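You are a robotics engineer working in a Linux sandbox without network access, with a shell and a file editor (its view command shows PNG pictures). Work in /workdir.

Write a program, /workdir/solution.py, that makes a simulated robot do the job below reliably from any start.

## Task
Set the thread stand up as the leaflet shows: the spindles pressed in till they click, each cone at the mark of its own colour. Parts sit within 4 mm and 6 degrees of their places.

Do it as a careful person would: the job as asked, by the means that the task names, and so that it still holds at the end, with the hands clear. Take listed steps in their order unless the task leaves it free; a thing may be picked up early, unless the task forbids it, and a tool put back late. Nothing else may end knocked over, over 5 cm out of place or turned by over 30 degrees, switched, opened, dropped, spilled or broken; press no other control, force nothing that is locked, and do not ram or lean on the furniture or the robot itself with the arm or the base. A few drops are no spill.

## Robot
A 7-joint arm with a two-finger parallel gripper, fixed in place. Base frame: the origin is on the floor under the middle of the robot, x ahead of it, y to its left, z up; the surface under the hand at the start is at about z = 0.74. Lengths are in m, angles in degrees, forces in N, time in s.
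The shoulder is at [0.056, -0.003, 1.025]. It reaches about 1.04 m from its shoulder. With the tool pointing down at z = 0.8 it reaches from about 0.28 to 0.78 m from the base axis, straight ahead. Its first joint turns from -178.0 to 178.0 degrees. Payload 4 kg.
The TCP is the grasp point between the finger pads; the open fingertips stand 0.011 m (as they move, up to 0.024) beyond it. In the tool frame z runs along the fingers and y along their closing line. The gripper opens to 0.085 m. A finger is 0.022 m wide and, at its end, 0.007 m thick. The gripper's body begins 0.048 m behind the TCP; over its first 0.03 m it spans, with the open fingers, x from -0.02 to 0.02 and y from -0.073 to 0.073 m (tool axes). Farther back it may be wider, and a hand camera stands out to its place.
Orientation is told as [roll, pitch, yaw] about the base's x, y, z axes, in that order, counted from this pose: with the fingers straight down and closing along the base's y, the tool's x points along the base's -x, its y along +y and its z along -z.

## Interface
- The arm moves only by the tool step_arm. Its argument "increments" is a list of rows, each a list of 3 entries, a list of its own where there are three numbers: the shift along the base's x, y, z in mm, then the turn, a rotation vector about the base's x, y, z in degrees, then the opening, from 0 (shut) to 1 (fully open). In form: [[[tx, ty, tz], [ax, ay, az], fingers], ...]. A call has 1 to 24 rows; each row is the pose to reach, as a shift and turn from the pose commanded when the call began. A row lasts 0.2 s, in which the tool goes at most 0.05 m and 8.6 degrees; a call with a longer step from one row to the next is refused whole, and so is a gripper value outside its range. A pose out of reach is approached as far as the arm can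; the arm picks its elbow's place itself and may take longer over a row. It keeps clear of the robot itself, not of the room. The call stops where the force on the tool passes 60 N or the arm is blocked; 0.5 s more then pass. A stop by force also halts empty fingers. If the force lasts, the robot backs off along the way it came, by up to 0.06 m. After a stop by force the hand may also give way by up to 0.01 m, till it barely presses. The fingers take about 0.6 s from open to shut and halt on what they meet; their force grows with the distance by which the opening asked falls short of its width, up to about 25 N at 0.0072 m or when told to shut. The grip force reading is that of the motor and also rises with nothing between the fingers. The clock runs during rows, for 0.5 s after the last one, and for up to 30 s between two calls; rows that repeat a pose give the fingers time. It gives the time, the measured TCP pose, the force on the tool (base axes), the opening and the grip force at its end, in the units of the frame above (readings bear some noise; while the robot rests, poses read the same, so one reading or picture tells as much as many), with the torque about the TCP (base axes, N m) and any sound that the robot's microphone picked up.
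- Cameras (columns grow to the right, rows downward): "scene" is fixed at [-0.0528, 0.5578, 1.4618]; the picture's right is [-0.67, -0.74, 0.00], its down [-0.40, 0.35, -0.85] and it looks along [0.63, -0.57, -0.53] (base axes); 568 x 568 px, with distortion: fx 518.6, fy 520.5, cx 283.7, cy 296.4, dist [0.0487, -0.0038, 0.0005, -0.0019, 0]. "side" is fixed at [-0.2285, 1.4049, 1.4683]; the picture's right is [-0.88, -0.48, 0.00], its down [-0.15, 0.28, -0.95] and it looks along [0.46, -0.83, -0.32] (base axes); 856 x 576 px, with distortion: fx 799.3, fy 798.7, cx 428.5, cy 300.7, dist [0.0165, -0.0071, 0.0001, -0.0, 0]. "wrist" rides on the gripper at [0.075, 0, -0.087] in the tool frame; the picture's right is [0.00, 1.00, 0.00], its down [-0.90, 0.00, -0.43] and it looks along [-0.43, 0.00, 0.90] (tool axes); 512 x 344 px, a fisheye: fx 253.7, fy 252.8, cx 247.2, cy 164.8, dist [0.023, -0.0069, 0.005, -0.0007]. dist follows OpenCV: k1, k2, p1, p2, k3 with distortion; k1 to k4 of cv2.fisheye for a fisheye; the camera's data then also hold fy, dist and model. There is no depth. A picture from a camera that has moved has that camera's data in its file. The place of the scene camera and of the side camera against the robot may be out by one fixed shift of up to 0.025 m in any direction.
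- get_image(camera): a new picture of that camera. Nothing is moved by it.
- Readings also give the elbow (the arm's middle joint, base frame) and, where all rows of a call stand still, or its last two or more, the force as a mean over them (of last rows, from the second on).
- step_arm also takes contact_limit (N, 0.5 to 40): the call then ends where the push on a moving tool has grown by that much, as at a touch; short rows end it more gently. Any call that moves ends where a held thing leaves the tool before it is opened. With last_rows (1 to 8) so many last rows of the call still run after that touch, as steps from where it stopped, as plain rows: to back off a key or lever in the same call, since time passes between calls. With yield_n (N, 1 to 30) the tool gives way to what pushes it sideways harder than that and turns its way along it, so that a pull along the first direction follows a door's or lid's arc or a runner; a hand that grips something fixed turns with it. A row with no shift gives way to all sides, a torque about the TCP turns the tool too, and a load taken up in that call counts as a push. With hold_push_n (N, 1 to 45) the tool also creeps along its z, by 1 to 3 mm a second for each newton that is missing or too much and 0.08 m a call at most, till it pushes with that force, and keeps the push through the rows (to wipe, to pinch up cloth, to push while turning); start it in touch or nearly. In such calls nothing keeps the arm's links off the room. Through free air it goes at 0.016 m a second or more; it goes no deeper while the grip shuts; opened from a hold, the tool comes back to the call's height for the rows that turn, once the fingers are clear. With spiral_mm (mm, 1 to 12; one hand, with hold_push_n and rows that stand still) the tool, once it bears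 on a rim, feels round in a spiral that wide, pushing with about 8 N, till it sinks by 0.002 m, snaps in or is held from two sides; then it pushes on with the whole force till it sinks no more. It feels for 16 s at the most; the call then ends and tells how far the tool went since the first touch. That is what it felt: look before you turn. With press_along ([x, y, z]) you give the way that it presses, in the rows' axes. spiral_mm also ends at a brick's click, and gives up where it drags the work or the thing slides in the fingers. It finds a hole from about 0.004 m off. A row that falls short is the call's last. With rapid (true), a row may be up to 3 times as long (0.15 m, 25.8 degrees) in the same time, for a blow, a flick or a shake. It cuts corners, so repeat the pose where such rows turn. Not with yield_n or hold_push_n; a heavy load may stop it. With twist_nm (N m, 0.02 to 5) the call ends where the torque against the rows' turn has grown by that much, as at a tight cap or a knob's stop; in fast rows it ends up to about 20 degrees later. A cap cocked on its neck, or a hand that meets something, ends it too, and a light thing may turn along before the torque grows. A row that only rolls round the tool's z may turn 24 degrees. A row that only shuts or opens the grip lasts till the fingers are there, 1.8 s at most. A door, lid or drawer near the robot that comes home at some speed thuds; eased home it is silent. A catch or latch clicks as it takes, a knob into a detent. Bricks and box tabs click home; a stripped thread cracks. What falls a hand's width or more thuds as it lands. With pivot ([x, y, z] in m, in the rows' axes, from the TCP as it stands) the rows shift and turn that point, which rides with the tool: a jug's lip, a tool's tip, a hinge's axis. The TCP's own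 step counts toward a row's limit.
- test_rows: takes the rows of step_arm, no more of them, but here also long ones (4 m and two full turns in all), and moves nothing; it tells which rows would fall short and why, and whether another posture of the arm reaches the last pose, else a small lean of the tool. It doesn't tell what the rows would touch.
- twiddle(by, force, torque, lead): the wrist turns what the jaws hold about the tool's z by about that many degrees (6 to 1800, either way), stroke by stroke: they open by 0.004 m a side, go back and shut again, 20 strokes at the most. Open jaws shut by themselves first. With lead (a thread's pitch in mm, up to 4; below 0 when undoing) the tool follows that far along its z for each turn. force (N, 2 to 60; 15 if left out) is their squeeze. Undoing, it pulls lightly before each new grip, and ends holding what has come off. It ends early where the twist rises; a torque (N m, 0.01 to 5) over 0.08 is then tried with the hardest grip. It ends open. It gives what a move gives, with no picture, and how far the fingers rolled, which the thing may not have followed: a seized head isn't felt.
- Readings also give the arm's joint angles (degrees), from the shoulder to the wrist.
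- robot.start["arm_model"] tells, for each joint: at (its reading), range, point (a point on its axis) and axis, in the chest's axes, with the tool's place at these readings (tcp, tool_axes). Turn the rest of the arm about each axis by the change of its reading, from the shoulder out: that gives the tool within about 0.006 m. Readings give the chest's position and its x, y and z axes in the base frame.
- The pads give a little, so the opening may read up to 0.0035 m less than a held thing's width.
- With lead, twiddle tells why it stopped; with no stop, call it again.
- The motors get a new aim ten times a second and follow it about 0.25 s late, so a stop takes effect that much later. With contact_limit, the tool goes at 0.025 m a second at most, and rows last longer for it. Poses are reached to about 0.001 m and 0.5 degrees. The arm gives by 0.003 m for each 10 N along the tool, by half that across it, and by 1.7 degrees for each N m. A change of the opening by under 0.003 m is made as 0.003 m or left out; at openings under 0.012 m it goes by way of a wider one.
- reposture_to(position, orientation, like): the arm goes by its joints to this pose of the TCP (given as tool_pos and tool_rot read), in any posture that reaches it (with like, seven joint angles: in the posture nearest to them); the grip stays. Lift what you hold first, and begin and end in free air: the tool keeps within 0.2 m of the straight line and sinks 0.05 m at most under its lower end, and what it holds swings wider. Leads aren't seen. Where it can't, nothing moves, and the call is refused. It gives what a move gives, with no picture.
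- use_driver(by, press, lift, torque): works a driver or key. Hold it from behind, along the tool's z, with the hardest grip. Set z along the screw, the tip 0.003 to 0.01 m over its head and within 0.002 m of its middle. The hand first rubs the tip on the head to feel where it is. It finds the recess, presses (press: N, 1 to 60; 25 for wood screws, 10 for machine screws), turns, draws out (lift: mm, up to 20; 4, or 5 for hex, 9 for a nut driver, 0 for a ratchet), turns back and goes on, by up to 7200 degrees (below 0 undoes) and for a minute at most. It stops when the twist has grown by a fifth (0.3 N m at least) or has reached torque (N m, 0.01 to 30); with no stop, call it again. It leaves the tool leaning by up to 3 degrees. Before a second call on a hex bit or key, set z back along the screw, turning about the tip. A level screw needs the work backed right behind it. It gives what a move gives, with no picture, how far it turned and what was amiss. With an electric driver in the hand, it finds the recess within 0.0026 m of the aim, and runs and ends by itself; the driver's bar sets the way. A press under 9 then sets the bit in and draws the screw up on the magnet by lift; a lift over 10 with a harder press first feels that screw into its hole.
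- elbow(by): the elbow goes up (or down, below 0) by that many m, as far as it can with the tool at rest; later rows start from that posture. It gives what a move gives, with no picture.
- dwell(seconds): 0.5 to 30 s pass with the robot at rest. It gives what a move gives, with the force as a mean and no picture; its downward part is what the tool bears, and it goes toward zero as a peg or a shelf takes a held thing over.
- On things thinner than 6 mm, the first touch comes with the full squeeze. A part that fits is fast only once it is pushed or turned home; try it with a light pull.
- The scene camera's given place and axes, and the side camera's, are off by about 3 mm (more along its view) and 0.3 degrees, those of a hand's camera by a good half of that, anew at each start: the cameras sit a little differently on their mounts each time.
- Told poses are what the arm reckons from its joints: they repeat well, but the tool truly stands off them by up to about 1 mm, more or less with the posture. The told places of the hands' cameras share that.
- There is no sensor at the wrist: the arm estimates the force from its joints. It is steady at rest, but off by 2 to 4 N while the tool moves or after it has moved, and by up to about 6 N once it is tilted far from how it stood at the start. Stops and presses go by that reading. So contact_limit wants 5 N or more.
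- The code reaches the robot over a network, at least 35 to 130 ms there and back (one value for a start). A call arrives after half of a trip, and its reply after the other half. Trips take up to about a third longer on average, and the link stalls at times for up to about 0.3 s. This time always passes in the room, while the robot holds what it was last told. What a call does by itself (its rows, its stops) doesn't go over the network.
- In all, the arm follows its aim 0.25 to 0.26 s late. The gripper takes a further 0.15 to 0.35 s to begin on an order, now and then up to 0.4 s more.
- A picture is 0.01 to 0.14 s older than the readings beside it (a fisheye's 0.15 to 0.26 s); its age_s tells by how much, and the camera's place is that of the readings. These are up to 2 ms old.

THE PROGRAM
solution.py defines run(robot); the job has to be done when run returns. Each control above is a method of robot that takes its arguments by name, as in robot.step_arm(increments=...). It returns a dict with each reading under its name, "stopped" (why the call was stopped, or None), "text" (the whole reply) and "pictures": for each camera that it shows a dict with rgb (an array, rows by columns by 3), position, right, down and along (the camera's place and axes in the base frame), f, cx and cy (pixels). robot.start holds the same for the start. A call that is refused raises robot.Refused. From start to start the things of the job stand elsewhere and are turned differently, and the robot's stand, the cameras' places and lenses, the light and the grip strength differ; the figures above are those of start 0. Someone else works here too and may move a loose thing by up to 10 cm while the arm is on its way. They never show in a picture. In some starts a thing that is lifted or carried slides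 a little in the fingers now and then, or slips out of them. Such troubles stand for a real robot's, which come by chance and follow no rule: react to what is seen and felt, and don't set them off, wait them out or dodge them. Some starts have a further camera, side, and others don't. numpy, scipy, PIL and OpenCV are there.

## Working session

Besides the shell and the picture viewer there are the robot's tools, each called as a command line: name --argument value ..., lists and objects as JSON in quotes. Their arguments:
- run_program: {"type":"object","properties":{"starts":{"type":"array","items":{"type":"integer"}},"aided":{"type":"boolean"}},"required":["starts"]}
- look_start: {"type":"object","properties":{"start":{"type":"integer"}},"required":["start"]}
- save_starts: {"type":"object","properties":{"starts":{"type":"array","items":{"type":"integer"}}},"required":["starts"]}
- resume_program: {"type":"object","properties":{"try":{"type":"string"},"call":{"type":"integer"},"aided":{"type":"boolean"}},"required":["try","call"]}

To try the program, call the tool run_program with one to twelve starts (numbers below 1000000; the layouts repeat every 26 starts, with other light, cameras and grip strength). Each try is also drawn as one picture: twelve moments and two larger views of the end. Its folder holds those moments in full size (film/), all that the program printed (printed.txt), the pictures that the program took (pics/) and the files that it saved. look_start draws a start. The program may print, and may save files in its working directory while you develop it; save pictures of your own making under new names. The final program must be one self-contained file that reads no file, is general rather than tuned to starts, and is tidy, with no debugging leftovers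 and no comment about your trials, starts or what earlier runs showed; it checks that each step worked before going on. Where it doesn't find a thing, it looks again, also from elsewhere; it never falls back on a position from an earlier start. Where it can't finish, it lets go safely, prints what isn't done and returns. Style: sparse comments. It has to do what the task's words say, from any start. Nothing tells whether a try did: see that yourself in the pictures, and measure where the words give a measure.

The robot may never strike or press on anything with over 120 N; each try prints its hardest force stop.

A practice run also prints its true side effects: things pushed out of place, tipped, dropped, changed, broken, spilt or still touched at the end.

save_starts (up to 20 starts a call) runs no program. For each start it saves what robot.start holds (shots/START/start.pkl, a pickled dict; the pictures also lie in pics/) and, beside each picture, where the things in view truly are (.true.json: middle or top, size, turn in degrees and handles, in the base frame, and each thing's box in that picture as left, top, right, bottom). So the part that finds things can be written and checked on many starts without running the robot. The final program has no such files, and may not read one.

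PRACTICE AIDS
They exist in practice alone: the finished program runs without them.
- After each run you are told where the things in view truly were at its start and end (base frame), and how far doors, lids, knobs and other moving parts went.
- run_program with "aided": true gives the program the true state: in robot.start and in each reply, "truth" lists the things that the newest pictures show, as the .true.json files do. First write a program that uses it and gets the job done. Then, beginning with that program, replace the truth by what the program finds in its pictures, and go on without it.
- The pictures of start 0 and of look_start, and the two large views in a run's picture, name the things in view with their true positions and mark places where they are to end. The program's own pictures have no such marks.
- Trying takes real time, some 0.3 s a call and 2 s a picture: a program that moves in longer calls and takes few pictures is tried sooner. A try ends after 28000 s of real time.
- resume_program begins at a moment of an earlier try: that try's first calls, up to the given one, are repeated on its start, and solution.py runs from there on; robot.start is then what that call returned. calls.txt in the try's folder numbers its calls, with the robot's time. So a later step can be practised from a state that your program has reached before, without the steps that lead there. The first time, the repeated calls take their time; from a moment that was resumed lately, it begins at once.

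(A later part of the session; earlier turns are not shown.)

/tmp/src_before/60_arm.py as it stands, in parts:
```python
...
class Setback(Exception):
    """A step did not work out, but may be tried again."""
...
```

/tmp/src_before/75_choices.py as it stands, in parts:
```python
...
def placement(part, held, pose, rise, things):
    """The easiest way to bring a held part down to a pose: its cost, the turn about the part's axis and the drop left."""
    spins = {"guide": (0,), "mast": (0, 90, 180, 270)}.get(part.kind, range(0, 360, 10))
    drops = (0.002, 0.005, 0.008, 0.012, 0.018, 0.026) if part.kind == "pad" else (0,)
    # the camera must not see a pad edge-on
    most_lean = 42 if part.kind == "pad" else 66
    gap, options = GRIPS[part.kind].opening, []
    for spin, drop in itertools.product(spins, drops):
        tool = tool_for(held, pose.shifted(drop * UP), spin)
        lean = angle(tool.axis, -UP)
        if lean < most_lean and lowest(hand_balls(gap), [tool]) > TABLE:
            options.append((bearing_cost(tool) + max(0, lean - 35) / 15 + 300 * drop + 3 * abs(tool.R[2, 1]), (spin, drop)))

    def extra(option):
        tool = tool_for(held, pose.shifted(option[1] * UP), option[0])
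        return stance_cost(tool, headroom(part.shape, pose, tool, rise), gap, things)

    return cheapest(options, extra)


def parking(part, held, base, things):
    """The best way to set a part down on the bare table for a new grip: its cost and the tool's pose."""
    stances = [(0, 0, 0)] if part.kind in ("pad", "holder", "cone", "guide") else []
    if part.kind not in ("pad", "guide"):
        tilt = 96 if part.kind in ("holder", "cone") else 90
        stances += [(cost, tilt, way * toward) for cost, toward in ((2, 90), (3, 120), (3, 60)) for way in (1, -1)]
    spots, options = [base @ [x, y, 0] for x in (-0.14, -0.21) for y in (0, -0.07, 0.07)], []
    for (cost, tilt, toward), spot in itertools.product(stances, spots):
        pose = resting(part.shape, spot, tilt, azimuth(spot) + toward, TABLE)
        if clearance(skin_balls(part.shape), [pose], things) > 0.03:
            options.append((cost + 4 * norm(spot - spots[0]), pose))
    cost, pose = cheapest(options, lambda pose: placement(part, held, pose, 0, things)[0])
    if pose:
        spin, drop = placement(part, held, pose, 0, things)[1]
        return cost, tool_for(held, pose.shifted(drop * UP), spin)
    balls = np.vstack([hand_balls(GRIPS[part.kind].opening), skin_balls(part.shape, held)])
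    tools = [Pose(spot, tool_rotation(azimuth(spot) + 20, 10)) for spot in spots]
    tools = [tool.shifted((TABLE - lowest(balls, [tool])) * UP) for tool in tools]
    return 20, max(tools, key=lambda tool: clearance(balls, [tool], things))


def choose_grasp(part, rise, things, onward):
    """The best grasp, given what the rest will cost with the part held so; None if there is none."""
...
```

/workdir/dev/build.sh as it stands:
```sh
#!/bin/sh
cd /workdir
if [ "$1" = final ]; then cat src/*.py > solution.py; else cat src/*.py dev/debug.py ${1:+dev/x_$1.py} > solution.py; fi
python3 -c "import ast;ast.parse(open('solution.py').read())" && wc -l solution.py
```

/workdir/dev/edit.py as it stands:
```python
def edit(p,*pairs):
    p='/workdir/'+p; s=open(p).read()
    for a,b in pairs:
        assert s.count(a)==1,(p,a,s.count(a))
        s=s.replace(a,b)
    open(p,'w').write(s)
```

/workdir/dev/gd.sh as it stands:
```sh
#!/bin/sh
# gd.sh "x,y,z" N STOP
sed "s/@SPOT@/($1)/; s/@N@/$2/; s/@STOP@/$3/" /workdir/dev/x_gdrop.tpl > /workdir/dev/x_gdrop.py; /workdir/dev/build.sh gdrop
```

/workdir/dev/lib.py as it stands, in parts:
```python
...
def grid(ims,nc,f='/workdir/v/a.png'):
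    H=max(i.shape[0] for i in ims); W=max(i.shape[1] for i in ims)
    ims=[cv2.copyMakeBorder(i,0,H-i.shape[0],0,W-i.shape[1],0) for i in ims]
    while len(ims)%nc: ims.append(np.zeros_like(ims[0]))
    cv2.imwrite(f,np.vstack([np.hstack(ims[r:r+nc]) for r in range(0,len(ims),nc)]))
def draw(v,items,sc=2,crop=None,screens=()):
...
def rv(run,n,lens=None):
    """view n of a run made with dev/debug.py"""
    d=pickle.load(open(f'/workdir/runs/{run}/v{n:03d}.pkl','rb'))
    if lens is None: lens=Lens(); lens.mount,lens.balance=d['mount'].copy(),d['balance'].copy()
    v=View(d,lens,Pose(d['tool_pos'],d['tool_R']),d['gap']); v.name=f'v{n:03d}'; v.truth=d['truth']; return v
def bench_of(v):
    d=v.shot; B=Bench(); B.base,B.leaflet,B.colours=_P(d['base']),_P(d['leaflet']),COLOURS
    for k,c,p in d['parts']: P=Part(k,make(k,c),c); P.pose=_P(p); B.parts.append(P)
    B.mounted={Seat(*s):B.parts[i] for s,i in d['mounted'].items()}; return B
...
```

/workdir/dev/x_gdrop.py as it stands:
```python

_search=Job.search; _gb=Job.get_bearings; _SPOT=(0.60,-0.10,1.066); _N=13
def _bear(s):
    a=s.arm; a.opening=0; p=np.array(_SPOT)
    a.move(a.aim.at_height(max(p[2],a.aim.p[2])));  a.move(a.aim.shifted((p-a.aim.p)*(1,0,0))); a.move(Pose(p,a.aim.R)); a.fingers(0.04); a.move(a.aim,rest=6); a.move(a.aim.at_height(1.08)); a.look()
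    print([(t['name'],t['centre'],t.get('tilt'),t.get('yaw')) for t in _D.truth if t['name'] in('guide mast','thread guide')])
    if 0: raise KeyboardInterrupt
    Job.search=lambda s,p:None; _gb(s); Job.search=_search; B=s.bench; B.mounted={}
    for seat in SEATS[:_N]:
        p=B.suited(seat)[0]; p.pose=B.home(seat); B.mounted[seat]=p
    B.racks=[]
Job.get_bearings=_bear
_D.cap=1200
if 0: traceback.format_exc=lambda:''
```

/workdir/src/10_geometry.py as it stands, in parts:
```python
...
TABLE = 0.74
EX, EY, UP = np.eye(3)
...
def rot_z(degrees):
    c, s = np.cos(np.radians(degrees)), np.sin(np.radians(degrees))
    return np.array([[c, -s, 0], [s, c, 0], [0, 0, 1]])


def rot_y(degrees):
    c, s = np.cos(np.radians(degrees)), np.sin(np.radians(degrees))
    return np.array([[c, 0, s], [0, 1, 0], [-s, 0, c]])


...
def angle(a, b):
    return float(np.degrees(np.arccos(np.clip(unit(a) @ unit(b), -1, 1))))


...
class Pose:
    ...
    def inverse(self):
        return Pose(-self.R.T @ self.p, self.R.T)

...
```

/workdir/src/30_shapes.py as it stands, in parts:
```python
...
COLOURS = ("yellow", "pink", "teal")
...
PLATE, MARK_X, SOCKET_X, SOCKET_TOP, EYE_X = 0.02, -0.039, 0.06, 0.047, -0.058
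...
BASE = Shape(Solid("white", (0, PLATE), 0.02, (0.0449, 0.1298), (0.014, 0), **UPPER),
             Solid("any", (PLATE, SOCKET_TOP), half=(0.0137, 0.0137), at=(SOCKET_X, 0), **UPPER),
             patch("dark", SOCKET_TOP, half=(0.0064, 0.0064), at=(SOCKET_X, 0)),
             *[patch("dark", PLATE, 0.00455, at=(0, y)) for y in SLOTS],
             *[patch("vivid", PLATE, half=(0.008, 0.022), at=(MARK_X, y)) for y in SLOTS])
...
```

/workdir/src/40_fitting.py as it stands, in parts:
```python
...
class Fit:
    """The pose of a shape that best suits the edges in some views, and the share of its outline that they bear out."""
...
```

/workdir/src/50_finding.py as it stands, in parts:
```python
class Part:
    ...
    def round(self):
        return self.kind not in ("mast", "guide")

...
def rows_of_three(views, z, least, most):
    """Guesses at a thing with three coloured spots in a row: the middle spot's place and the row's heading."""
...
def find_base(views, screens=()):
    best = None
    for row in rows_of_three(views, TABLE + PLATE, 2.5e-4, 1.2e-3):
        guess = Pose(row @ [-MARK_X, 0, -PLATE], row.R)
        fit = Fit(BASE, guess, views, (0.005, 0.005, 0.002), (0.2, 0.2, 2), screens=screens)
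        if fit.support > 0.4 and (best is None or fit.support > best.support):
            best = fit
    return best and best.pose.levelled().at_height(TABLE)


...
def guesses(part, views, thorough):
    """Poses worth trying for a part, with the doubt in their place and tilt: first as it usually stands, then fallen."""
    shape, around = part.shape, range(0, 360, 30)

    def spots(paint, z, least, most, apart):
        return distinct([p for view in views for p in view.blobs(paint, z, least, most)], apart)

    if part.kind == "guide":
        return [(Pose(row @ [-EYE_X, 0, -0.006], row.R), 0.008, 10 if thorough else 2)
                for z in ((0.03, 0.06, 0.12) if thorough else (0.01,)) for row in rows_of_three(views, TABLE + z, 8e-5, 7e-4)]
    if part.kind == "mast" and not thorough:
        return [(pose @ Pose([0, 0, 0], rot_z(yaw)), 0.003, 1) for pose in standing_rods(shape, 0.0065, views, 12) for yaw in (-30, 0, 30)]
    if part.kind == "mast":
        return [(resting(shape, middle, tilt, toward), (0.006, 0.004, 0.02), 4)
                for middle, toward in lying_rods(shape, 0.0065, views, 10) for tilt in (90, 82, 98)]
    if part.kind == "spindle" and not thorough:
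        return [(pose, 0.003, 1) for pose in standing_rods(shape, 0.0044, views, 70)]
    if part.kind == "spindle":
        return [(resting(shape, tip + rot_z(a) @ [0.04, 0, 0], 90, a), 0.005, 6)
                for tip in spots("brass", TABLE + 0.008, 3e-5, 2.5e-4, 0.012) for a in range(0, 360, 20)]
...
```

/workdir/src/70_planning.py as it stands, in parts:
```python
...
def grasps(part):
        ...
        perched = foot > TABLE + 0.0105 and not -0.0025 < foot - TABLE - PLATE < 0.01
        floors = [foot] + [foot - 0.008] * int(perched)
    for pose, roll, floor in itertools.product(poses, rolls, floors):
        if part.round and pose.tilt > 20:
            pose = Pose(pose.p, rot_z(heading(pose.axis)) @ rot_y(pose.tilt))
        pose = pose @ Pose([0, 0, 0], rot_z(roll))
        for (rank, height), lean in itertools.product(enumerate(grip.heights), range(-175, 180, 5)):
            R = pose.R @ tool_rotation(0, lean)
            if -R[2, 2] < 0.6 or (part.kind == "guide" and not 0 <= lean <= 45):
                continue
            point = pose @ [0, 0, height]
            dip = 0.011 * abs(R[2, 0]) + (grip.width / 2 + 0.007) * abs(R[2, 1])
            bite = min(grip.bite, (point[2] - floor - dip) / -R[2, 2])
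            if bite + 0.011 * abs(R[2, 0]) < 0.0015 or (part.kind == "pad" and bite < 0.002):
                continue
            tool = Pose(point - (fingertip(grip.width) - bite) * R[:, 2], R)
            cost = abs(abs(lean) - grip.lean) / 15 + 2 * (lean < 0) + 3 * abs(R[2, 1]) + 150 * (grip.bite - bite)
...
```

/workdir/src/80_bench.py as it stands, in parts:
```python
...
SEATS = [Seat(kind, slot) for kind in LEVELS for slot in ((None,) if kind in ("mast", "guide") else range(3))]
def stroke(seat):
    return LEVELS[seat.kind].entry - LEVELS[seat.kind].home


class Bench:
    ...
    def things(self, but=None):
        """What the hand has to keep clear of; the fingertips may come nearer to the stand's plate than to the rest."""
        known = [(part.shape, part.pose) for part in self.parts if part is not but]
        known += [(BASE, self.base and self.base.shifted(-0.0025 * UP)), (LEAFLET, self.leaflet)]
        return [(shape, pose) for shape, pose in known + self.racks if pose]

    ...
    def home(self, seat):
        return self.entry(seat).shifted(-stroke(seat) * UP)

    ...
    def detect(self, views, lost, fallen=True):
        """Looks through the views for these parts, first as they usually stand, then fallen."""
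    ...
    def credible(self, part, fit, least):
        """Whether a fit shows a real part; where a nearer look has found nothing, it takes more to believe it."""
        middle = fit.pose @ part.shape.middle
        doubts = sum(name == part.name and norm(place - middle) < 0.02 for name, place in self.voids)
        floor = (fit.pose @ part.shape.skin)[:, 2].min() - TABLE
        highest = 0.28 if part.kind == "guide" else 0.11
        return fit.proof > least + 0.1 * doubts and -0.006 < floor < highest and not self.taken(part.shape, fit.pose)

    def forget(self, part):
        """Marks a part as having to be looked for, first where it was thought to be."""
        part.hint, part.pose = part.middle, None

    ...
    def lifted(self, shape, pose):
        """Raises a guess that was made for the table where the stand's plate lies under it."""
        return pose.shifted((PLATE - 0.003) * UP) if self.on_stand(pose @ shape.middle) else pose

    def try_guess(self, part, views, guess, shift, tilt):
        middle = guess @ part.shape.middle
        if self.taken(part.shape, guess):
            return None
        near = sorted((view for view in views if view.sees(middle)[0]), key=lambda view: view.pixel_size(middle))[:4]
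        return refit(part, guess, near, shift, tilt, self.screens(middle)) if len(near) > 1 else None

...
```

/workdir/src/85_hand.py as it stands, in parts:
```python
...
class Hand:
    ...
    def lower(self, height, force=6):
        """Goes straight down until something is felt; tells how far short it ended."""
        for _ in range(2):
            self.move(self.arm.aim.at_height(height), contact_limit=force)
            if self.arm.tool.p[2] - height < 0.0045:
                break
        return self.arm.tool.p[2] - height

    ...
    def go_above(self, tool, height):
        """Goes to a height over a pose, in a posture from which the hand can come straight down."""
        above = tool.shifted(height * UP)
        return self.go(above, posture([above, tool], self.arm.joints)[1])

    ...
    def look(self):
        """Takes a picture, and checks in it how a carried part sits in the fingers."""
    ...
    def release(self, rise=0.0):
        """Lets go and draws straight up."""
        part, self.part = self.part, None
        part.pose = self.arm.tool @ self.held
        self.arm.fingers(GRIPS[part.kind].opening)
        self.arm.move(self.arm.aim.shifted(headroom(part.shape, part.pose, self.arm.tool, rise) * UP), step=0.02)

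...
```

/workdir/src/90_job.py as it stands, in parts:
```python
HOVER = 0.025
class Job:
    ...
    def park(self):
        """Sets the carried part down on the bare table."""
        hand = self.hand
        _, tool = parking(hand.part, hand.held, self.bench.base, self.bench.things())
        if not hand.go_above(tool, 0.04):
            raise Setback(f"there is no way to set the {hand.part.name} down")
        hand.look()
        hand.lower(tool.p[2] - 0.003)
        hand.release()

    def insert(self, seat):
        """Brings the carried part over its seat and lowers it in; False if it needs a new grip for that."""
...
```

```bash
cd /workdir && cat > dev/t55.py <<'E'
exec(open('/workdir/dev/lib.py').read())
L=rv('019_start5',10).lens; V=[rv('019_start5',n,L) for n in range(2,8)]
print(L.balance)
for row in rows_of_three(V, TABLE + PLATE, 2.5e-4, 1.2e-3):
    guess = Pose(row @ [-MARK_X, 0, -PLATE], row.R)
    fit = Fit(BASE, guess, V, (0.005, 0.005, 0.002), (0.2, 0.2, 2)); print(guess.p,round(guess.yaw),round(fit.support,2),fit.by_view)
grid([draw(v,[],1) for v in V[1:5]],2)
E
python3 dev/t55.py
```

```text
[0.92 0.99 1.12]
[ 0.59 -0.09  0.74] -4 0.12 [0.07 0.15 0.14 0.15 0.1  0.01]
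[ 0.61 -0.1   0.74] 0 0.33 [0.22 0.42 0.28 0.38 0.35 0.06]
[ 0.51 -0.08  0.74] 170 0.07 [0.05 0.07 0.06 0.07 0.13 0.04]
[ 0.54 -0.1   0.74] -176 0.15 [0.16 0.19 0.15 0.11 0.16 0.  ]
[ 0.58 -0.19  0.74] -6 0.06 [0.05 0.06 0.04 0.05 0.09 0.  ]
[ 0.62 -0.11  0.74] -21 0.05 [0.06 0.05 0.04 0.06 0.05 0.01]
[ 0.58 -0.2   0.74] -21 0.05 [0.06 0.04 0.04 0.04 0.07 0.  ]
[ 0.62 -0.2   0.74] 0 0.16 [0.15 0.2  0.14 0.15 0.19 0.  ]
[ 0.5  -0.19  0.74] 174 0.05 [0.05 0.04 0.04 0.05 0.08 0.  ]
[ 0.51 -0.18  0.74] 159 0.05 [0.06 0.05 0.04 0.05 0.09 0.  ]
[ 0.54 -0.08  0.74] 159 0.06 [0.07 0.07 0.04 0.06 0.06 0.01]
[ 0.54 -0.2   0.74] 180 0.1 [0.09 0.11 0.1  0.08 0.14 0.  ]
[0.61 0.   0.74] -10 0.06 [0.09 0.08 0.07 0.06 0.07 0.01]
[0.53 0.02 0.74] 170 0.06 [0.05 0.08 0.07 0.06 0.06 0.02]
[ 0.86 -0.15  0.74] -1 0.04 [0.07 0.04 0.05 0.01 0.03 0.06]
[ 0.86 -0.26  0.74] -1 0.03 [0.04 0.03 0.03 0.01 0.02 0.  ]
```

View /workdir/v/a.png

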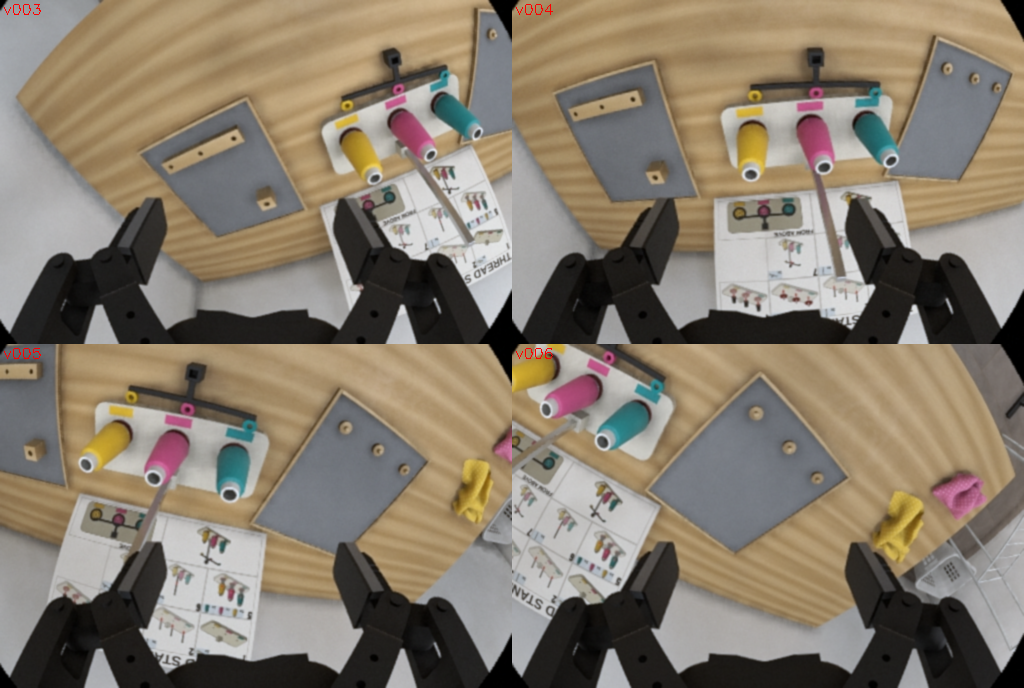

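```bash
cd /workdir && python3 - <<'E'
import sys; sys.path.insert(0,'dev')
from edit import edit
edit('src/50_finding.py',
('fit.support > 0.4 and','fit.support > 0.3 and'),
('''        return [(Pose(row @ [-EYE_X, 0, -0.006], row.R), 0.008, 10 if thorough else 2)
                for z in ((0.03, 0.06, 0.12) if thorough else (0.01,)) for row in rows_of_three(views, TABLE + z, 8e-5, 7e-4)]
''','''        stances = [(0.01, 190), (0.03, 0), (0.03, 170), (0.06, 0), (0.06, 60), (0.06, 130), (0.13, 0)] if thorough else [(0.01, 0)]
        return [(row @ Pose([0, 0, 0], rot_y(tilt)) @ Pose([-EYE_X, 0, -0.005]), 0.008, 10 if thorough else 2)
                for z, tilt in stances for row in rows_of_three(views, TABLE + z, 8e-5, 7e-4)]
'''))
edit('src/70_planning.py',
('(part.kind == "guide" and not 0 <= lean <= 45)','(part.kind == "guide" and pose.tilt < 45 and not 0 <= lean <= 45)'))
edit('src/75_choices.py',
('''    if part.kind not in ("pad", "guide"):
''','''    if part.kind == "guide":
        # let go while it stands aslant on its eyes, an overturned guide drops right way up
        stances += [(2 + slant / 20, -slant, toward) for slant in (45, 60, 72) for toward in range(0, 360, 45)]
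    elif part.kind != "pad":
'''))
E
cat > dev/t56.py <<'E'
exec(open('/workdir/dev/lib.py').read())
L=rv('019_start5',10).lens; V=[rv('019_start5',n,L) for n in range(2,8)]
B=bench_of(rv('018_start5',131)); B.colours=COLOURS; p=[p for p in B.parts if p.kind=='guide'][0]; p.pose=None; seat=SEATS[-1]; B.mounted.pop(seat,0)
t0=time.time(); B.detect(V,[p]); print(time.time()-t0,p.pose@[-0.0285,0,0.012],p.pose.tilt,p.pose.yaw)
P0=p.pose
for yaw,dx in ((0,0),(60,-0.08),(120,-0.08),(180,-0.03),(270,-0.08)):
    p.pose=Pose(P0.p+[dx,0,0],rot_z(yaw)@P0.R); th=B.things(but=p); t0=time.time()
    g=choose_grasp(p,0,th,lambda held: placement(p,held,B.home(seat),stroke(seat)+HOVER,th)[0]); tag=''
    if not g: g=choose_grasp(p,0,th,lambda held: parking(p,held,B.base,th)[0]); tag='P'
    if not g: print(yaw,'none'); continue
    c,tool=parking(p,g.held,B.base,th); q=tool@g.held
    print(yaw,tag,g.lean,'pick lean %.0f'%angle((g.pose@g.held.inverse()).axis,-UP),'cost %.1f'%c,'tilt %.0f'%q.tilt,'lean %.0f'%angle(tool.axis,-UP),tool.p,'%.0fs'%(time.time()-t0),flush=True)
E
timeout 550 python3 dev/t56.py
```

```text
5.267838478088379 [ 0.52 -0.09  0.77] 6.851266496110628 179.14681593615774
0  0 pick lean 7 cost 0.9 tilt 0 lean 0 [ 0.47 -0.1   0.77] 0s
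60  15 pick lean 14 cost 1.4 tilt 0 lean 15 [ 0.47 -0.1   0.77] 0s
120  15 pick lean 14 cost 1.4 tilt 0 lean 15 [ 0.47 -0.1   0.77] 0s
180  15 pick lean 14 cost 1.4 tilt 0 lean 15 [ 0.47 -0.1   0.77] 0s
270  15 pick lean 14 cost 1.4 tilt 0 lean 15 [ 0.47 -0.1   0.77] 0s
```

```bash
cd /workdir && cat > dev/t57.py <<'E'
exec(open('/workdir/dev/lib.py').read())
L=rv('018_start5',131).lens; V=[rv('019_start5',n,L) for n in range(2,8)]
B=bench_of(rv('018_start5',131)); B.colours=COLOURS; p=[p for p in B.parts if p.kind=='guide'][0]; p.pose=None; seat=SEATS[-1]; B.mounted.pop(seat,0)
F=[]
for th in (False,True):
  for g,a,b in guesses(p,V,th):
    f=B.try_guess(p,V,B.lifted(p.shape,g),a,b)
    if f and f.proof>0.15: F.append(f); print(th,'guess %.0f'%g.tilt,'proof %.2f'%f.proof,f.pose@[-0.0285,0,0.012]*1e3,'tilt %.0f yaw %.0f floor %.0f'%(f.pose.tilt,f.pose.yaw,((f.pose@p.shape.skin)[:,2].min()-TABLE)*1e3),B.credible(p,f,0.25))
E
timeout 550 python3 dev/t57.py
```

```text
False guess 0 proof 0.37 [524.7  -88.94 762.12] tilt 8 yaw 179 floor -1 True
False guess 0 proof 0.15 [ 523.76 -171.28  756.28] tilt 0 yaw 177 floor 4 False
True guess 170 proof 0.49 [524.2  -87.32 749.14] tilt 171 yaw -180 floor -1 True
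True guess 170 proof 0.16 [ 523.54 -187.55  738.66] tilt 167 yaw -180 floor -13 False
True guess 0 proof 0.25 [ 555.86 -104.02  760.91] tilt 7 yaw -0 floor -6 False
True guess 0 proof 0.17 [ 524.78 -188.3   754.25] tilt 7 yaw 179 floor -10 False
True guess 0 proof 0.37 [524.4  -88.96 761.86] tilt 9 yaw 179 floor -1 True
True guess 0 proof 0.37 [524.39 -89.09 762.15] tilt 9 yaw 179 floor -1 True
True guess 0 proof 0.34 [526.23 -88.02 763.76] tilt 9 yaw 179 floor -4 True
True guess 0 proof 0.29 [525.48 -98.31 762.16] tilt 7 yaw 180 floor -4 True
True guess 170 proof 0.49 [524.18 -87.31 749.15] tilt 171 yaw -180 floor -1 True
True guess 170 proof 0.17 [ 523.95 -186.76  736.66] tilt 173 yaw 180 floor -14 False
True guess 170 proof 0.48 [524.19 -87.33 749.14] tilt 171 yaw -180 floor -1 True
True guess 170 proof 0.50 [524.17 -87.28 749.11] tilt 171 yaw -180 floor -1 True
True guess 170 proof 0.49 [524.19 -87.31 749.11] tilt 171 yaw -180 floor -1 True
True guess 170 proof 0.26 [ 556.13 -102.94  742.32] tilt 173 yaw -0 floor -12 False
True guess 0 proof 0.20 [ 544.7  -119.35  793.  ] tilt 7 yaw -2 floor 33 False
True guess 0 proof 0.24 [545.99 -99.48 792.53] tilt 10 yaw -0 floor 21 False
True guess 0 proof 0.19 [ 545.15 -127.7   790.04] tilt 9 yaw -3 floor 23 False
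True guess 0 proof 0.32 [526.23 -96.52 764.15] tilt 9 yaw -180 floor -4 True
True guess 0 proof 0.28 [ 526.93 -112.88  762.4 ] tilt 12 yaw -179 floor -9 False
True guess 60 proof 0.19 [ 554.81 -121.42  751.75] tilt 50 yaw 6 floor -26 False
True guess 60 proof 0.20 [ 554.57 -105.7   752.85] tilt 53 yaw 9 floor -26 False
True guess 60 proof 0.20 [ 554.88 -125.22  752.46] tilt 47 yaw 4 floor -25 False
True guess 60 proof 0.19 [ 522.58 -104.66  750.33] tilt 45 yaw 173 floor -26 False
True guess 60 proof 0.20 [ 523.95 -118.95  746.26] tilt 47 yaw 173 floor -31 False
True guess 130 proof 0.21 [ 527.84 -102.13  741.11] tilt 160 yaw 178 floor -23 False
True guess 130 proof 0.20 [ 532.18 -101.23  738.47] tilt 148 yaw 175 floor -32 False
True guess 130 proof 0.20 [ 523.02 -110.45  760.96] tilt 147 yaw 178 floor -11 False
True guess 130 proof 0.17 [ 531.67 -114.28  737.55] tilt 149 yaw 176 floor -33 False
True guess 130 proof 0.22 [ 543.9  -119.96  741.39] tilt 137 yaw 1 floor -34 False
True guess 130 proof 0.22 [ 544.81 -103.09  741.09] tilt 137 yaw 9 floor -35 False
```

```bash
cd /workdir && python3 - <<'E'
import sys; sys.path.insert(0,'dev')
from edit import edit
edit('src/50_finding.py',
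('''        stances = [(0.01, 190), (0.03, 0), (0.03, 170), (0.06, 0), (0.06, 60), (0.06, 130), (0.13, 0)] if thorough else [(0.01, 0)]
        return [(row @ Pose([0, 0, 0], rot_y(tilt)) @ Pose([-EYE_X, 0, -0.005]), 0.008, 10 if thorough else 2)
                for z, tilt in stances for row in rows_of_three(views, TABLE + z, 8e-5, 7e-4)]
''','''        heights, tilts, doubt = ((0.03, 0.065, 0.13), (0, 60, 120, 180), 12) if thorough else ((0.01,), (0, -171), 3)
        return [(row @ Pose([0, 0, 0], rot_y(tilt)) @ Pose([-EYE_X, 0, -0.005]), 0.008, doubt)
                for z in heights for row in rows_of_three(views, TABLE + z, 8e-5, 7e-4) for tilt in tilts]
'''))
E
sed -i "s/L=rv('019_start5',10).lens/L=rv('018_start5',131).lens/" dev/t56.py; python3 dev/t57.py | grep False | head -5;  timeout 550 python3 dev/t56.py
```

```text
False guess 171 proof 0.50 [524.19 -87.32 749.16] tilt 171 yaw -180 floor -1 True
False guess 171 proof 0.16 [ 523.44 -187.13  738.44] tilt 170 yaw 180 floor -11 False
False guess 171 proof 0.15 [ 523.09 -172.5   740.19] tilt 170 yaw 178 floor -8 False
False guess 0 proof 0.17 [ 524.56 -188.05  753.74] tilt 5 yaw 179 floor -8 False
False guess 0 proof 0.37 [524.58 -88.9  761.73] tilt 9 yaw 179 floor -1 True
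9.750049829483032 [ 0.52 -0.09  0.75] 170.82912668006918 -179.9557070678685
0 P -145 pick lean 29 cost 20.0 tilt 155 lean 10 [ 0.4  -0.1   0.78] 1s
60 P -135 pick lean 39 cost 8.2 tilt 72 lean 63 [ 0.41 -0.02  0.82] 2s
120 P -135 pick lean 39 cost 8.2 tilt 72 lean 63 [ 0.41 -0.02  0.82] 2s
180 P 165 pick lean 23 cost 20.0 tilt 155 lean 10 [ 0.4  -0.1   0.77] 1s
270 P -135 pick lean 39 cost 8.2 tilt 72 lean 63 [ 0.41 -0.02  0.82] 2s
```

```bash
cd /workdir && python3 - <<'E'
import sys; sys.path.insert(0,'dev')
from edit import edit
edit('src/75_choices.py',('most_lean = 42 if part.kind == "pad" else 66','most_lean = {"pad": 42, "guide": 82}.get(part.kind, 66)'))
E
timeout 550 python3 dev/t56.py; dev/gd.sh "0.60,-0.10,1.066" 13 0
```

```text
9.254217147827148 [ 0.52 -0.09  0.75] 170.82912668006918 -179.9557070678685
0 P -145 pick lean 29 cost 9.3 tilt 72 lean 73 [ 0.41 -0.02  0.82] 1s
60 P -135 pick lean 39 cost 8.2 tilt 72 lean 63 [ 0.41 -0.02  0.82] 2s
120 P -135 pick lean 39 cost 8.2 tilt 72 lean 63 [ 0.41 -0.02  0.82] 2s
180 P 165 pick lean 23 cost 20.0 tilt 155 lean 10 [ 0.4  -0.1   0.77] 1s
270 P -135 pick lean 39 cost 8.2 tilt 72 lean 63 [ 0.41 -0.02  0.82] 2s
1818 solution.py
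```

resume_program --try "018_start5" --call 379 --aided true

```text
start 5: the program ran to its end; ended at 835 s after 122 calls; force stops 0; side effects: none; picture: runs/020_start5/film.png
truly, at the start (base frame, m): guide mast middle [0.677, -0.403, 0.871], turned -89.0 degrees; thread guide middle [0.59, -0.464, 0.758], turned -89.0 degrees; felt pad middle [0.547, 0.319, 0.758], turned -102.0 degrees; cone holder middle [0.637, 0.324, 0.768], turned -111.0 degrees; teal thread cone middle [0.61, 0.171, 0.8], turned 160.0 degrees; felt pad middle [0.53, 0.241, 0.758], turned -102.0 degrees; cone holder middle [0.608, 0.411, 0.762], turned -87.0 degrees; pink thread cone middle [0.705, 0.115, 0.8], turned -141.0 degrees; felt pad middle [0.514, 0.163, 0.758], turned -102.0 degrees; cone holder middle [0.502, 0.086, 0.762], turned 26.0 degrees; yellow thread cone middle [0.77, 0.26, 0.8], turned 34.0 degrees; spool spindle middle [0.517, -0.395, 0.793], turned -89.0 degrees; spool spindle middle [0.518, -0.465, 0.793], turned -89.0 degrees; spool spindle middle [0.519, -0.535, 0.793], turned -89.0 degrees; spindle tray middle [0.618, -0.464, 0.76], turned -89.0 degrees
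truly, at the end (base frame, m): guide mast middle [0.671, -0.1, 0.885], turned -90.0 degrees; thread guide middle [0.64, -0.1, 1.003], turned -90.0 degrees; felt pad middle [0.614, -0.001, 0.763], turned -145.0 degrees; teal thread cone middle [0.614, 0.0, 0.82], turned 160.0 degrees; felt pad middle [0.613, -0.1, 0.763], turned -124.0 degrees; pink thread cone middle [0.614, -0.1, 0.82], turned -171.0 degrees; felt pad middle [0.614, -0.2, 0.763], turned -152.0 degrees; yellow thread cone middle [0.615, -0.2, 0.82], turned -6.0 degrees; thread stand base middle [0.628, -0.1, 0.763], turned -90.0 degrees
[('guide mast', [0.674, -0.1, 0.885], 0, -90.0), ('thread guide', [0.522, -0.088, 0.751], 171, -91.0)]
Trying again: there is no way to set the guide down.
Trying again: there is no way to set the guide down.
Trying again: the fingers missed the guide.
Trying again: the guide is not where it was seen.
The thread stand is set up.
t 834.7 pics 36 cpu 84 {'park': 3, 'search': 1}
```

```bash
cd /workdir && n=$(grep -n "== mount guide" runs/020_start5/log.txt | head -1 | cut -d: -f1); sed -n "$n,\$p" runs/020_start5/log.txt | grep -v -E "base True" | cut -c1-170 | head -90
```

```text
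== mount guide ('guide', None) try 1 t 655.8 call 32
      #33 t687 step 578.9,-86.9,841.7 r -0,25,159 F -0,1,-2 gap 44.1    
 plan guide lean -145 h 0.015 at 523.3,-87.4,751.1 tilt 170.6 yaw 179.9 head 143 ERR 1.3,0.6,0.1 truetilt 171 trueyaw -1.0
      #34 t691 repo 506.8,-64.0,832.9 r -20,-3,79 F -2,0,-5 gap 44.1    dq 1
      #35 t694 repo 485.7,-48.9,849.8 r 7,-27,-4 F -1,1,-2 gap 44.1    dq 2
    pic v010 #36
      #37 t696 step 485.3,-89.0,820.5 r 7,-27,-4 F -1,1,-2 gap 44.1    
    pic v011 #38
  track guide proof 0.50 by 0.53,0.50 len 1012,1017 at 523.0,-87.5,750.9 tilt 170.7 yaw 180.0 head 141 ERR 1.0,0.5,-0.1 truetilt 171 trueyaw -1.0 
      #39 t697 step 485.1,-88.5,819.6 r 6,-28,-4 F 0,2,-2 gap 44.1    
      #40 t700 step 484.9,-89.1,770.0 r 6,-28,-4 F -0,1,-2 gap 44.1 {'contact_limit': 8}   
    pic v012 #41
  track guide proof 0.49 by 0.53,0.50,0.34 len 1012,1017,599 at 523.0,-87.5,750.9 tilt 170.7 yaw 179.9 head 141 ERR 1.0,0.5,-0.1 truetilt 171 trueyaw -1.0 
      #42 t702 step 484.9,-89.0,770.0 r 6,-28,-4 F -0,0,-2 gap 23.9    
      #43 t704 step 484.5,-88.7,819.7 r 6,-28,-4 F -1,1,-3 gap 23.9    
    pic v013 #44
  load True sup 0.29 foot moved -0.2,0.2,-0.3 at 522.5,-87.1,800.8 tilt 170.4 yaw 179.9 head 143 ERR 1.5,-0.1,-0.2 truetilt 171 trueyaw -1.0 foot 495.8,-88.3,816.4
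== park call 44
  go failed 417.6,-19.2,855.9 room 50
!! SETBACK there is no way to set the guide down call 44
      #45 t706 step 484.8,-89.3,859.8 r 6,-28,-4 F -0,-1,-2 gap 23.9    
== park call 45
  go failed 417.6,-19.2,855.9 room 50
!! SETBACK there is no way to set the guide down call 45
      #46 t708 step 484.1,-88.8,900.3 r 6,-28,-4 F -1,2,-1 gap 23.9    
== park call 46
      #47 t712 repo 484.9,-89.0,1115.8 r 7,-28,-4 F -0,0,-3 gap 23.9    dq 10
      #48 t715 repo 443.1,-12.8,1000.4 r -16,25,19 F -1,-4,-2 gap 23.9    dq 2
      #49 t718 repo 417.6,-19.9,856.1 r 1,72,41 F -2,-4,-1 gap 23.9    dq 2
    pic v014 #50
  load True sup 0.32 foot moved 0.5,0.1,-0.3 at 397.9,-36.1,822.7 tilt 72.4 yaw 39.5 head -140 ERR -0.1,-0.1,-1.3 truetilt 72 trueyaw 40.0 foot 413.3,-23.3,846.2
      #51 t721 step 417.4,-19.5,813.8 r 0,73,40 F -2,-4,2 gap 23.9 {'contact_limit': 6}   
      #52 t722 step 417.7,-19.6,812.9 r 0,73,41 F -2,-3,-1 gap 44.5    
      #53 t724 step 417.7,-18.9,863.4 r 0,73,41 F -2,-4,-1 gap 44.5    
== mount guide ('guide', None) try 2 t 723.7 call 53
      #54 t725 step 417.6,-18.9,863.1 r 0,73,41 F -2,-4,-1 gap 44.5    
 plan guide lean -50 h 0.015 at 397.6,-35.8,780.4 tilt 72.3 yaw 39.6 head -140 ERR -0.4,0.2,-43.6 truetilt 72 trueyaw 40.0
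      #55 t730 repo 383.9,13.2,1024.8 r -10,32,39 F -2,-3,-2 gap 44.5    dq 2
      #56 t734 repo 372.1,-4.6,1052.9 r -0,-22,40 F 0,2,-2 gap 44.5    dq 5
      #57 t736 repo 368.1,-21.6,988.6 r 1,-18,39 F -0,-1,-1 gap 44.5    dq 9
      #58 t738 repo 370.8,-19.1,936.7 r 4,-17,38 F -3,0,-2 gap 44.5    dq 4
      #59 t742 repo 371.8,-5.2,898.3 r 0,-22,40 F -2,1,-1 gap 44.5    dq 1
    pic v015 #60
      #61 t743 step 397.7,-35.9,872.9 r 0,-22,40 F -1,0,-2 gap 44.5    
    pic v016 #62
  track guide proof 0.30 by 0.28,0.35 len 914,1006 at 411.3,-20.6,767.0 tilt 78.1 yaw 39.5 head -140 ERR -20.7,-13.6,15.0 truetilt 0 trueyaw 40.0 
 plan guide lean -55 h 0.015 at 411.3,-20.6,782.1 tilt 78.1 yaw 39.5 head -140 ERR -20.7,-13.6,30.1 truetilt 0 trueyaw 40.0
      #63 t747 step 383.1,7.7,900.6 r 0,-23,40 F -1,1,-2 gap 44.5    
    pic v017 #64
      #65 t749 step 408.8,-23.0,874.4 r 0,-23,40 F -2,-0,-3 gap 44.5    
    pic v018 #66
  track guide proof 0.31 by 0.30,0.34 len 954,1048 at 412.8,-19.0,766.8 tilt 73.4 yaw 40.5 head -140 ERR -19.2,-12.0,14.8 truetilt 0 trueyaw 40.0 
      #67 t750 step 413.0,-18.3,875.0 r -0,-19,40 F -2,1,-2 gap 44.5    
      #68 t753 step 411.9,-18.8,825.3 r -0,-19,40 F -1,1,0 gap 44.5 {'contact_limit': 8}   
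    pic v019 #69
  track guide proof 0.23 by 0.21,0.25,0.23 len 1011,1111,1343 at 412.9,-17.9,766.7 tilt 70.1 yaw 39.2 head -139 ERR -19.1,-10.9,14.7 truetilt 0 trueyaw 40.0 
      #70 t754 step 415.7,-16.5,825.5 r -0,-19,40 F -1,0,-2 gap 44.5    
      #71 t756 step 415.6,-16.5,825.5 r -0,-19,40 F -1,0,-2 gap 0.0    
      #72 t758 step 415.6,-16.5,825.5 r -0,-19,40 F -1,0,-2 gap 43.5    
!! SETBACK the fingers missed the guide call 72
      #73 t759 step 416.2,-16.1,865.1 r -0,-19,40 F -1,2,-2 gap 43.5    
== mount guide ('guide', None) try 3 t 758.9 call 73
      #74 t760 step 416.1,-16.1,864.8 r -0,-19,40 F -1,2,-2 gap 43.5    
 plan guide lean -45 h 0.015 at 412.9,-17.9,782.7 tilt 70.1 yaw 39.2 head -139 ERR -19.1,-10.9,30.7 truetilt 0 trueyaw 40.0
      #75 t763 step 387.7,13.1,899.8 r 0,-25,40 F -1,1,-2 gap 43.5    
    pic v020 #76
      #77 t765 step 413.1,-17.8,873.8 r 1,-25,40 F -2,0,-2 gap 43.5    
    pic v021 #78
  track guide proof 0.34 by 0.33,0.34 len 988,1090 at 414.6,-17.7,764.9 tilt 69.8 yaw 41.0 head -140 ERR -17.4,-10.7,12.9 truetilt 0 trueyaw 40.0 
      #79 t766 step 414.3,-17.3,874.3 r -0,-25,40 F -2,-0,-2 gap 43.5    
      #80 t769 step 414.5,-16.7,824.0 r -0,-25,40 F -1,1,-1 gap 43.5 {'contact_limit': 8}   
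    pic v022 #81
  track guide proof 0.14 by 0.16,0.18,0.04 len 1048,1161,1414 at 411.0,-18.6,773.0 tilt 65.8 yaw 39.0 head -139 ERR -21.0,-11.6,21.0 truetilt 0 trueyaw 40.0 LOST
!! SETBACK the guide is not where it was seen call 81
      #82 t770 step 414.7,-16.7,864.6 r -0,-25,40 F -0,-0,-0 gap 43.5    
== search guide call 82
      #83 t772 step 414.6,-16.7,864.5 r -0,-25,40 F -0,-0,-0 gap 84.7    
      #84 t776 repo 368.6,-88.0,942.7 r 0,-15,18 F 1,0,-1 gap 84.7    dq 5
    pic v023 #85
      #86 t778 repo 422.8,-10.9,950.5 r -0,-0,18 F -1,-1,-2 gap 84.7    dq 1
    pic v024 #87
      #88 t781 repo 390.5,14.8,933.9 r -0,-4,20 F -1,-1,0 gap 84.7    dq 2
      #89 t785 repo 372.5,31.7,943.0 r 0,-15,18 F -1,-1,-1 gap 84.7    dq 11
    pic v025 #90
  detect guide at 431.9,-7.8,753.3 tilt 0.2 yaw 40.0 ERR -0.1,-0.8,1.3 truetilt 0 trueyaw 40.0
== mount guide ('guide', None) try 4 t 784.9 call 90
      #91 t793 step 372.7,31.6,943.0 r 0,-15,18 F -1,-1,-0 gap 44.5    
 plan guide lean 0 h 0.015 at 431.9,-7.8,753.3 tilt 0.2 yaw 40.0 ERR -0.1,-0.8,1.3 truetilt 0 trueyaw 40.0
      #92 t796 repo 387.9,7.0,898.8 r -7,-1,30 F -0,-1,-2 gap 44.1    dq 2
      #93 t799 repo 428.4,40.8,846.5 r -0,0,40 F -0,-1,-1 gap 44.1    dq 3
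```

```bash
cd /workdir && python3 - <<'E'
import sys; sys.path.insert(0,'dev')
from edit import edit
edit('src/90_job.py',
('''        hand = self.hand
        _, tool = parking(hand.part, hand.held, self.bench.base, self.bench.things())
        if not hand.go_above(tool, 0.04):
            raise Setback(f"there is no way to set the {hand.part.name} down")
        hand.look()
        hand.lower(tool.p[2] - 0.003)
        hand.release()
''','''        hand, part = self.hand, self.hand.part
        _, tool = parking(part, hand.held, self.bench.base, self.bench.things())
        if not hand.go_above(tool, 0.04):
            raise Setback(f"there is no way to set the {part.name} down")
        hand.look()
        hand.lower(tool.p[2] - 0.003)
        hand.release()
        if part.kind == "guide":
            self.bench.forget(part)
'''))
E
dev/gd.sh "0.645,-0.11,1.066" 13 0
```

```text
1820 solution.py
```

resume_program --try "018_start5" --call 379 --aided true

```text
start 5: the program ran to its end; ended at 1201 s after 395 calls; force stops 0; side effects: none; picture: runs/021_start5/film.png
truly, at the start (base frame, m): guide mast middle [0.677, -0.403, 0.871], turned -89.0 degrees; thread guide middle [0.59, -0.464, 0.758], turned -89.0 degrees; felt pad middle [0.547, 0.319, 0.758], turned -102.0 degrees; cone holder middle [0.637, 0.324, 0.768], turned -111.0 degrees; teal thread cone middle [0.61, 0.171, 0.8], turned 160.0 degrees; felt pad middle [0.53, 0.241, 0.758], turned -102.0 degrees; cone holder middle [0.608, 0.411, 0.762], turned -87.0 degrees; pink thread cone middle [0.705, 0.115, 0.8], turned -141.0 degrees; felt pad middle [0.514, 0.163, 0.758], turned -102.0 degrees; cone holder middle [0.502, 0.086, 0.762], turned 26.0 degrees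; yellow thread cone middle [0.77, 0.26, 0.8], turned 34.0 degrees; spool spindle middle [0.517, -0.395, 0.793], turned -89.0 degrees; spool spindle middle [0.518, -0.465, 0.793], turned -89.0 degrees; spool spindle middle [0.519, -0.535, 0.793], turned -89.0 degrees; spindle tray middle [0.618, -0.464, 0.76], turned -89.0 degrees
truly, at the end (base frame, m): guide mast middle [0.674, -0.1, 0.885], turned -90.0 degrees; thread guide middle [0.653, -0.119, 0.802], turned -100.0 degrees; felt pad middle [0.614, -0.001, 0.763], turned -145.0 degrees; teal thread cone middle [0.614, 0.0, 0.82], turned 160.0 degrees; felt pad middle [0.613, -0.1, 0.763], turned -124.0 degrees; pink thread cone middle [0.614, -0.1, 0.82], turned -171.0 degrees; felt pad middle [0.614, -0.2, 0.763], turned -152.0 degrees; yellow thread cone middle [0.614, -0.2, 0.82], turned -6.0 degrees; cone tray middle [0.633, 0.219, 0.752], turned -102.0 degrees
[('guide mast', [0.674, -0.1, 0.885], 0, -90.0), ('thread guide', [0.653, -0.119, 0.802], 101, -100.0)]
~~~~~^^^^^^^^^^^^^^^^^^^^^^^^^^^^^^^^^
  File "solution.py", line 1214, in persist
    if move():
       ~~~~^^
  File "solution.py", line 1253, in <lambda>
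    if span < 70 and self.persist(lambda: arm.swing(goal, joints)):
                                          ~~~~~~~~~^^^^^^^^^^^^^^
  File "solution.py", line 793, in swing
    reply = self.robot.reposture_to(position=goal.p.tolist(), orientation=angles.tolist(), like=joints.tolist())
  File "solution.py", line 1757, in call
    if _D.clock>_D.cap: raise KeyboardInterrupt
                        ^^^^^^^^^^^^^^^^^^^^^^^
KeyboardInterrupt

t 1201.2 pics 53 cpu 447 {'search': 1}
```

```bash
cd /workdir && dev/gd.sh "0.62,-0.14,1.05" 13 0
```

```text
1820 solution.py
```

resume_program --try "018_start5" --call 379 --aided true

```text
start 5: the program ran to its end; ended at 641 s after 46 calls; force stops 0; side effects: none; picture: runs/022_start5/film.png
truly, at the start (base frame, m): guide mast middle [0.677, -0.403, 0.871], turned -89.0 degrees; thread guide middle [0.59, -0.464, 0.758], turned -89.0 degrees; felt pad middle [0.547, 0.319, 0.758], turned -102.0 degrees; cone holder middle [0.637, 0.324, 0.768], turned -111.0 degrees; teal thread cone middle [0.61, 0.171, 0.8], turned 160.0 degrees; felt pad middle [0.53, 0.241, 0.758], turned -102.0 degrees; cone holder middle [0.608, 0.411, 0.762], turned -87.0 degrees; pink thread cone middle [0.705, 0.115, 0.8], turned -141.0 degrees; felt pad middle [0.514, 0.163, 0.758], turned -102.0 degrees; cone holder middle [0.502, 0.086, 0.762], turned 26.0 degrees; yellow thread cone middle [0.77, 0.26, 0.8], turned 34.0 degrees; spool spindle middle [0.517, -0.395, 0.793], turned -89.0 degrees; spool spindle middle [0.518, -0.465, 0.793], turned -89.0 degrees; spool spindle middle [0.519, -0.535, 0.793], turned -89.0 degrees; spindle tray middle [0.618, -0.464, 0.76], turned -89.0 degrees
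truly, at the end (base frame, m): guide mast middle [0.674, -0.1, 0.885], turned -90.0 degrees; thread guide middle [0.59, -0.143, 0.772], turned -89.0 degrees; felt pad middle [0.614, -0.001, 0.763], turned -145.0 degrees; teal thread cone middle [0.614, 0.0, 0.82], turned 160.0 degrees; felt pad middle [0.614, -0.1, 0.763], turned -123.0 degrees; pink thread cone middle [0.615, -0.098, 0.82], turned -172.0 degrees; felt pad middle [0.614, -0.2, 0.763], turned -152.0 degrees; yellow thread cone middle [0.614, -0.2, 0.82], turned -6.0 degrees; cone tray middle [0.633, 0.219, 0.752], turned -102.0 degrees; yellow napkin middle [0.545, 0.588, 0.754], its own corners [[0.605, 0.679, 0.752], [0.556, 0.624, 0.741], [0.474, 0.478, 0.742], [0.518, 0.653, 0.741]], 29% lying open; pink napkin middle [0.355, 0.631, 0.76], its own corners [[0.352, 0.619, 0.74], [0.341, 0.578, 0.741], [0.415, 0.574, 0.741], [0.378, 0.706, 0.741]], 20% lying open
[('guide mast', [0.674, -0.1, 0.885], 0, -90.0), ('thread guide', [0.59, -0.143, 0.772], 0, -89.0)]
Giving up: the stand is nowhere to be seen.
Not done: spindle, spindle, spindle, pad, pad, pad, holder, holder, holder, cone, cone, cone, mast, guide.
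t 640.9 pics 19 cpu 15 {}
```

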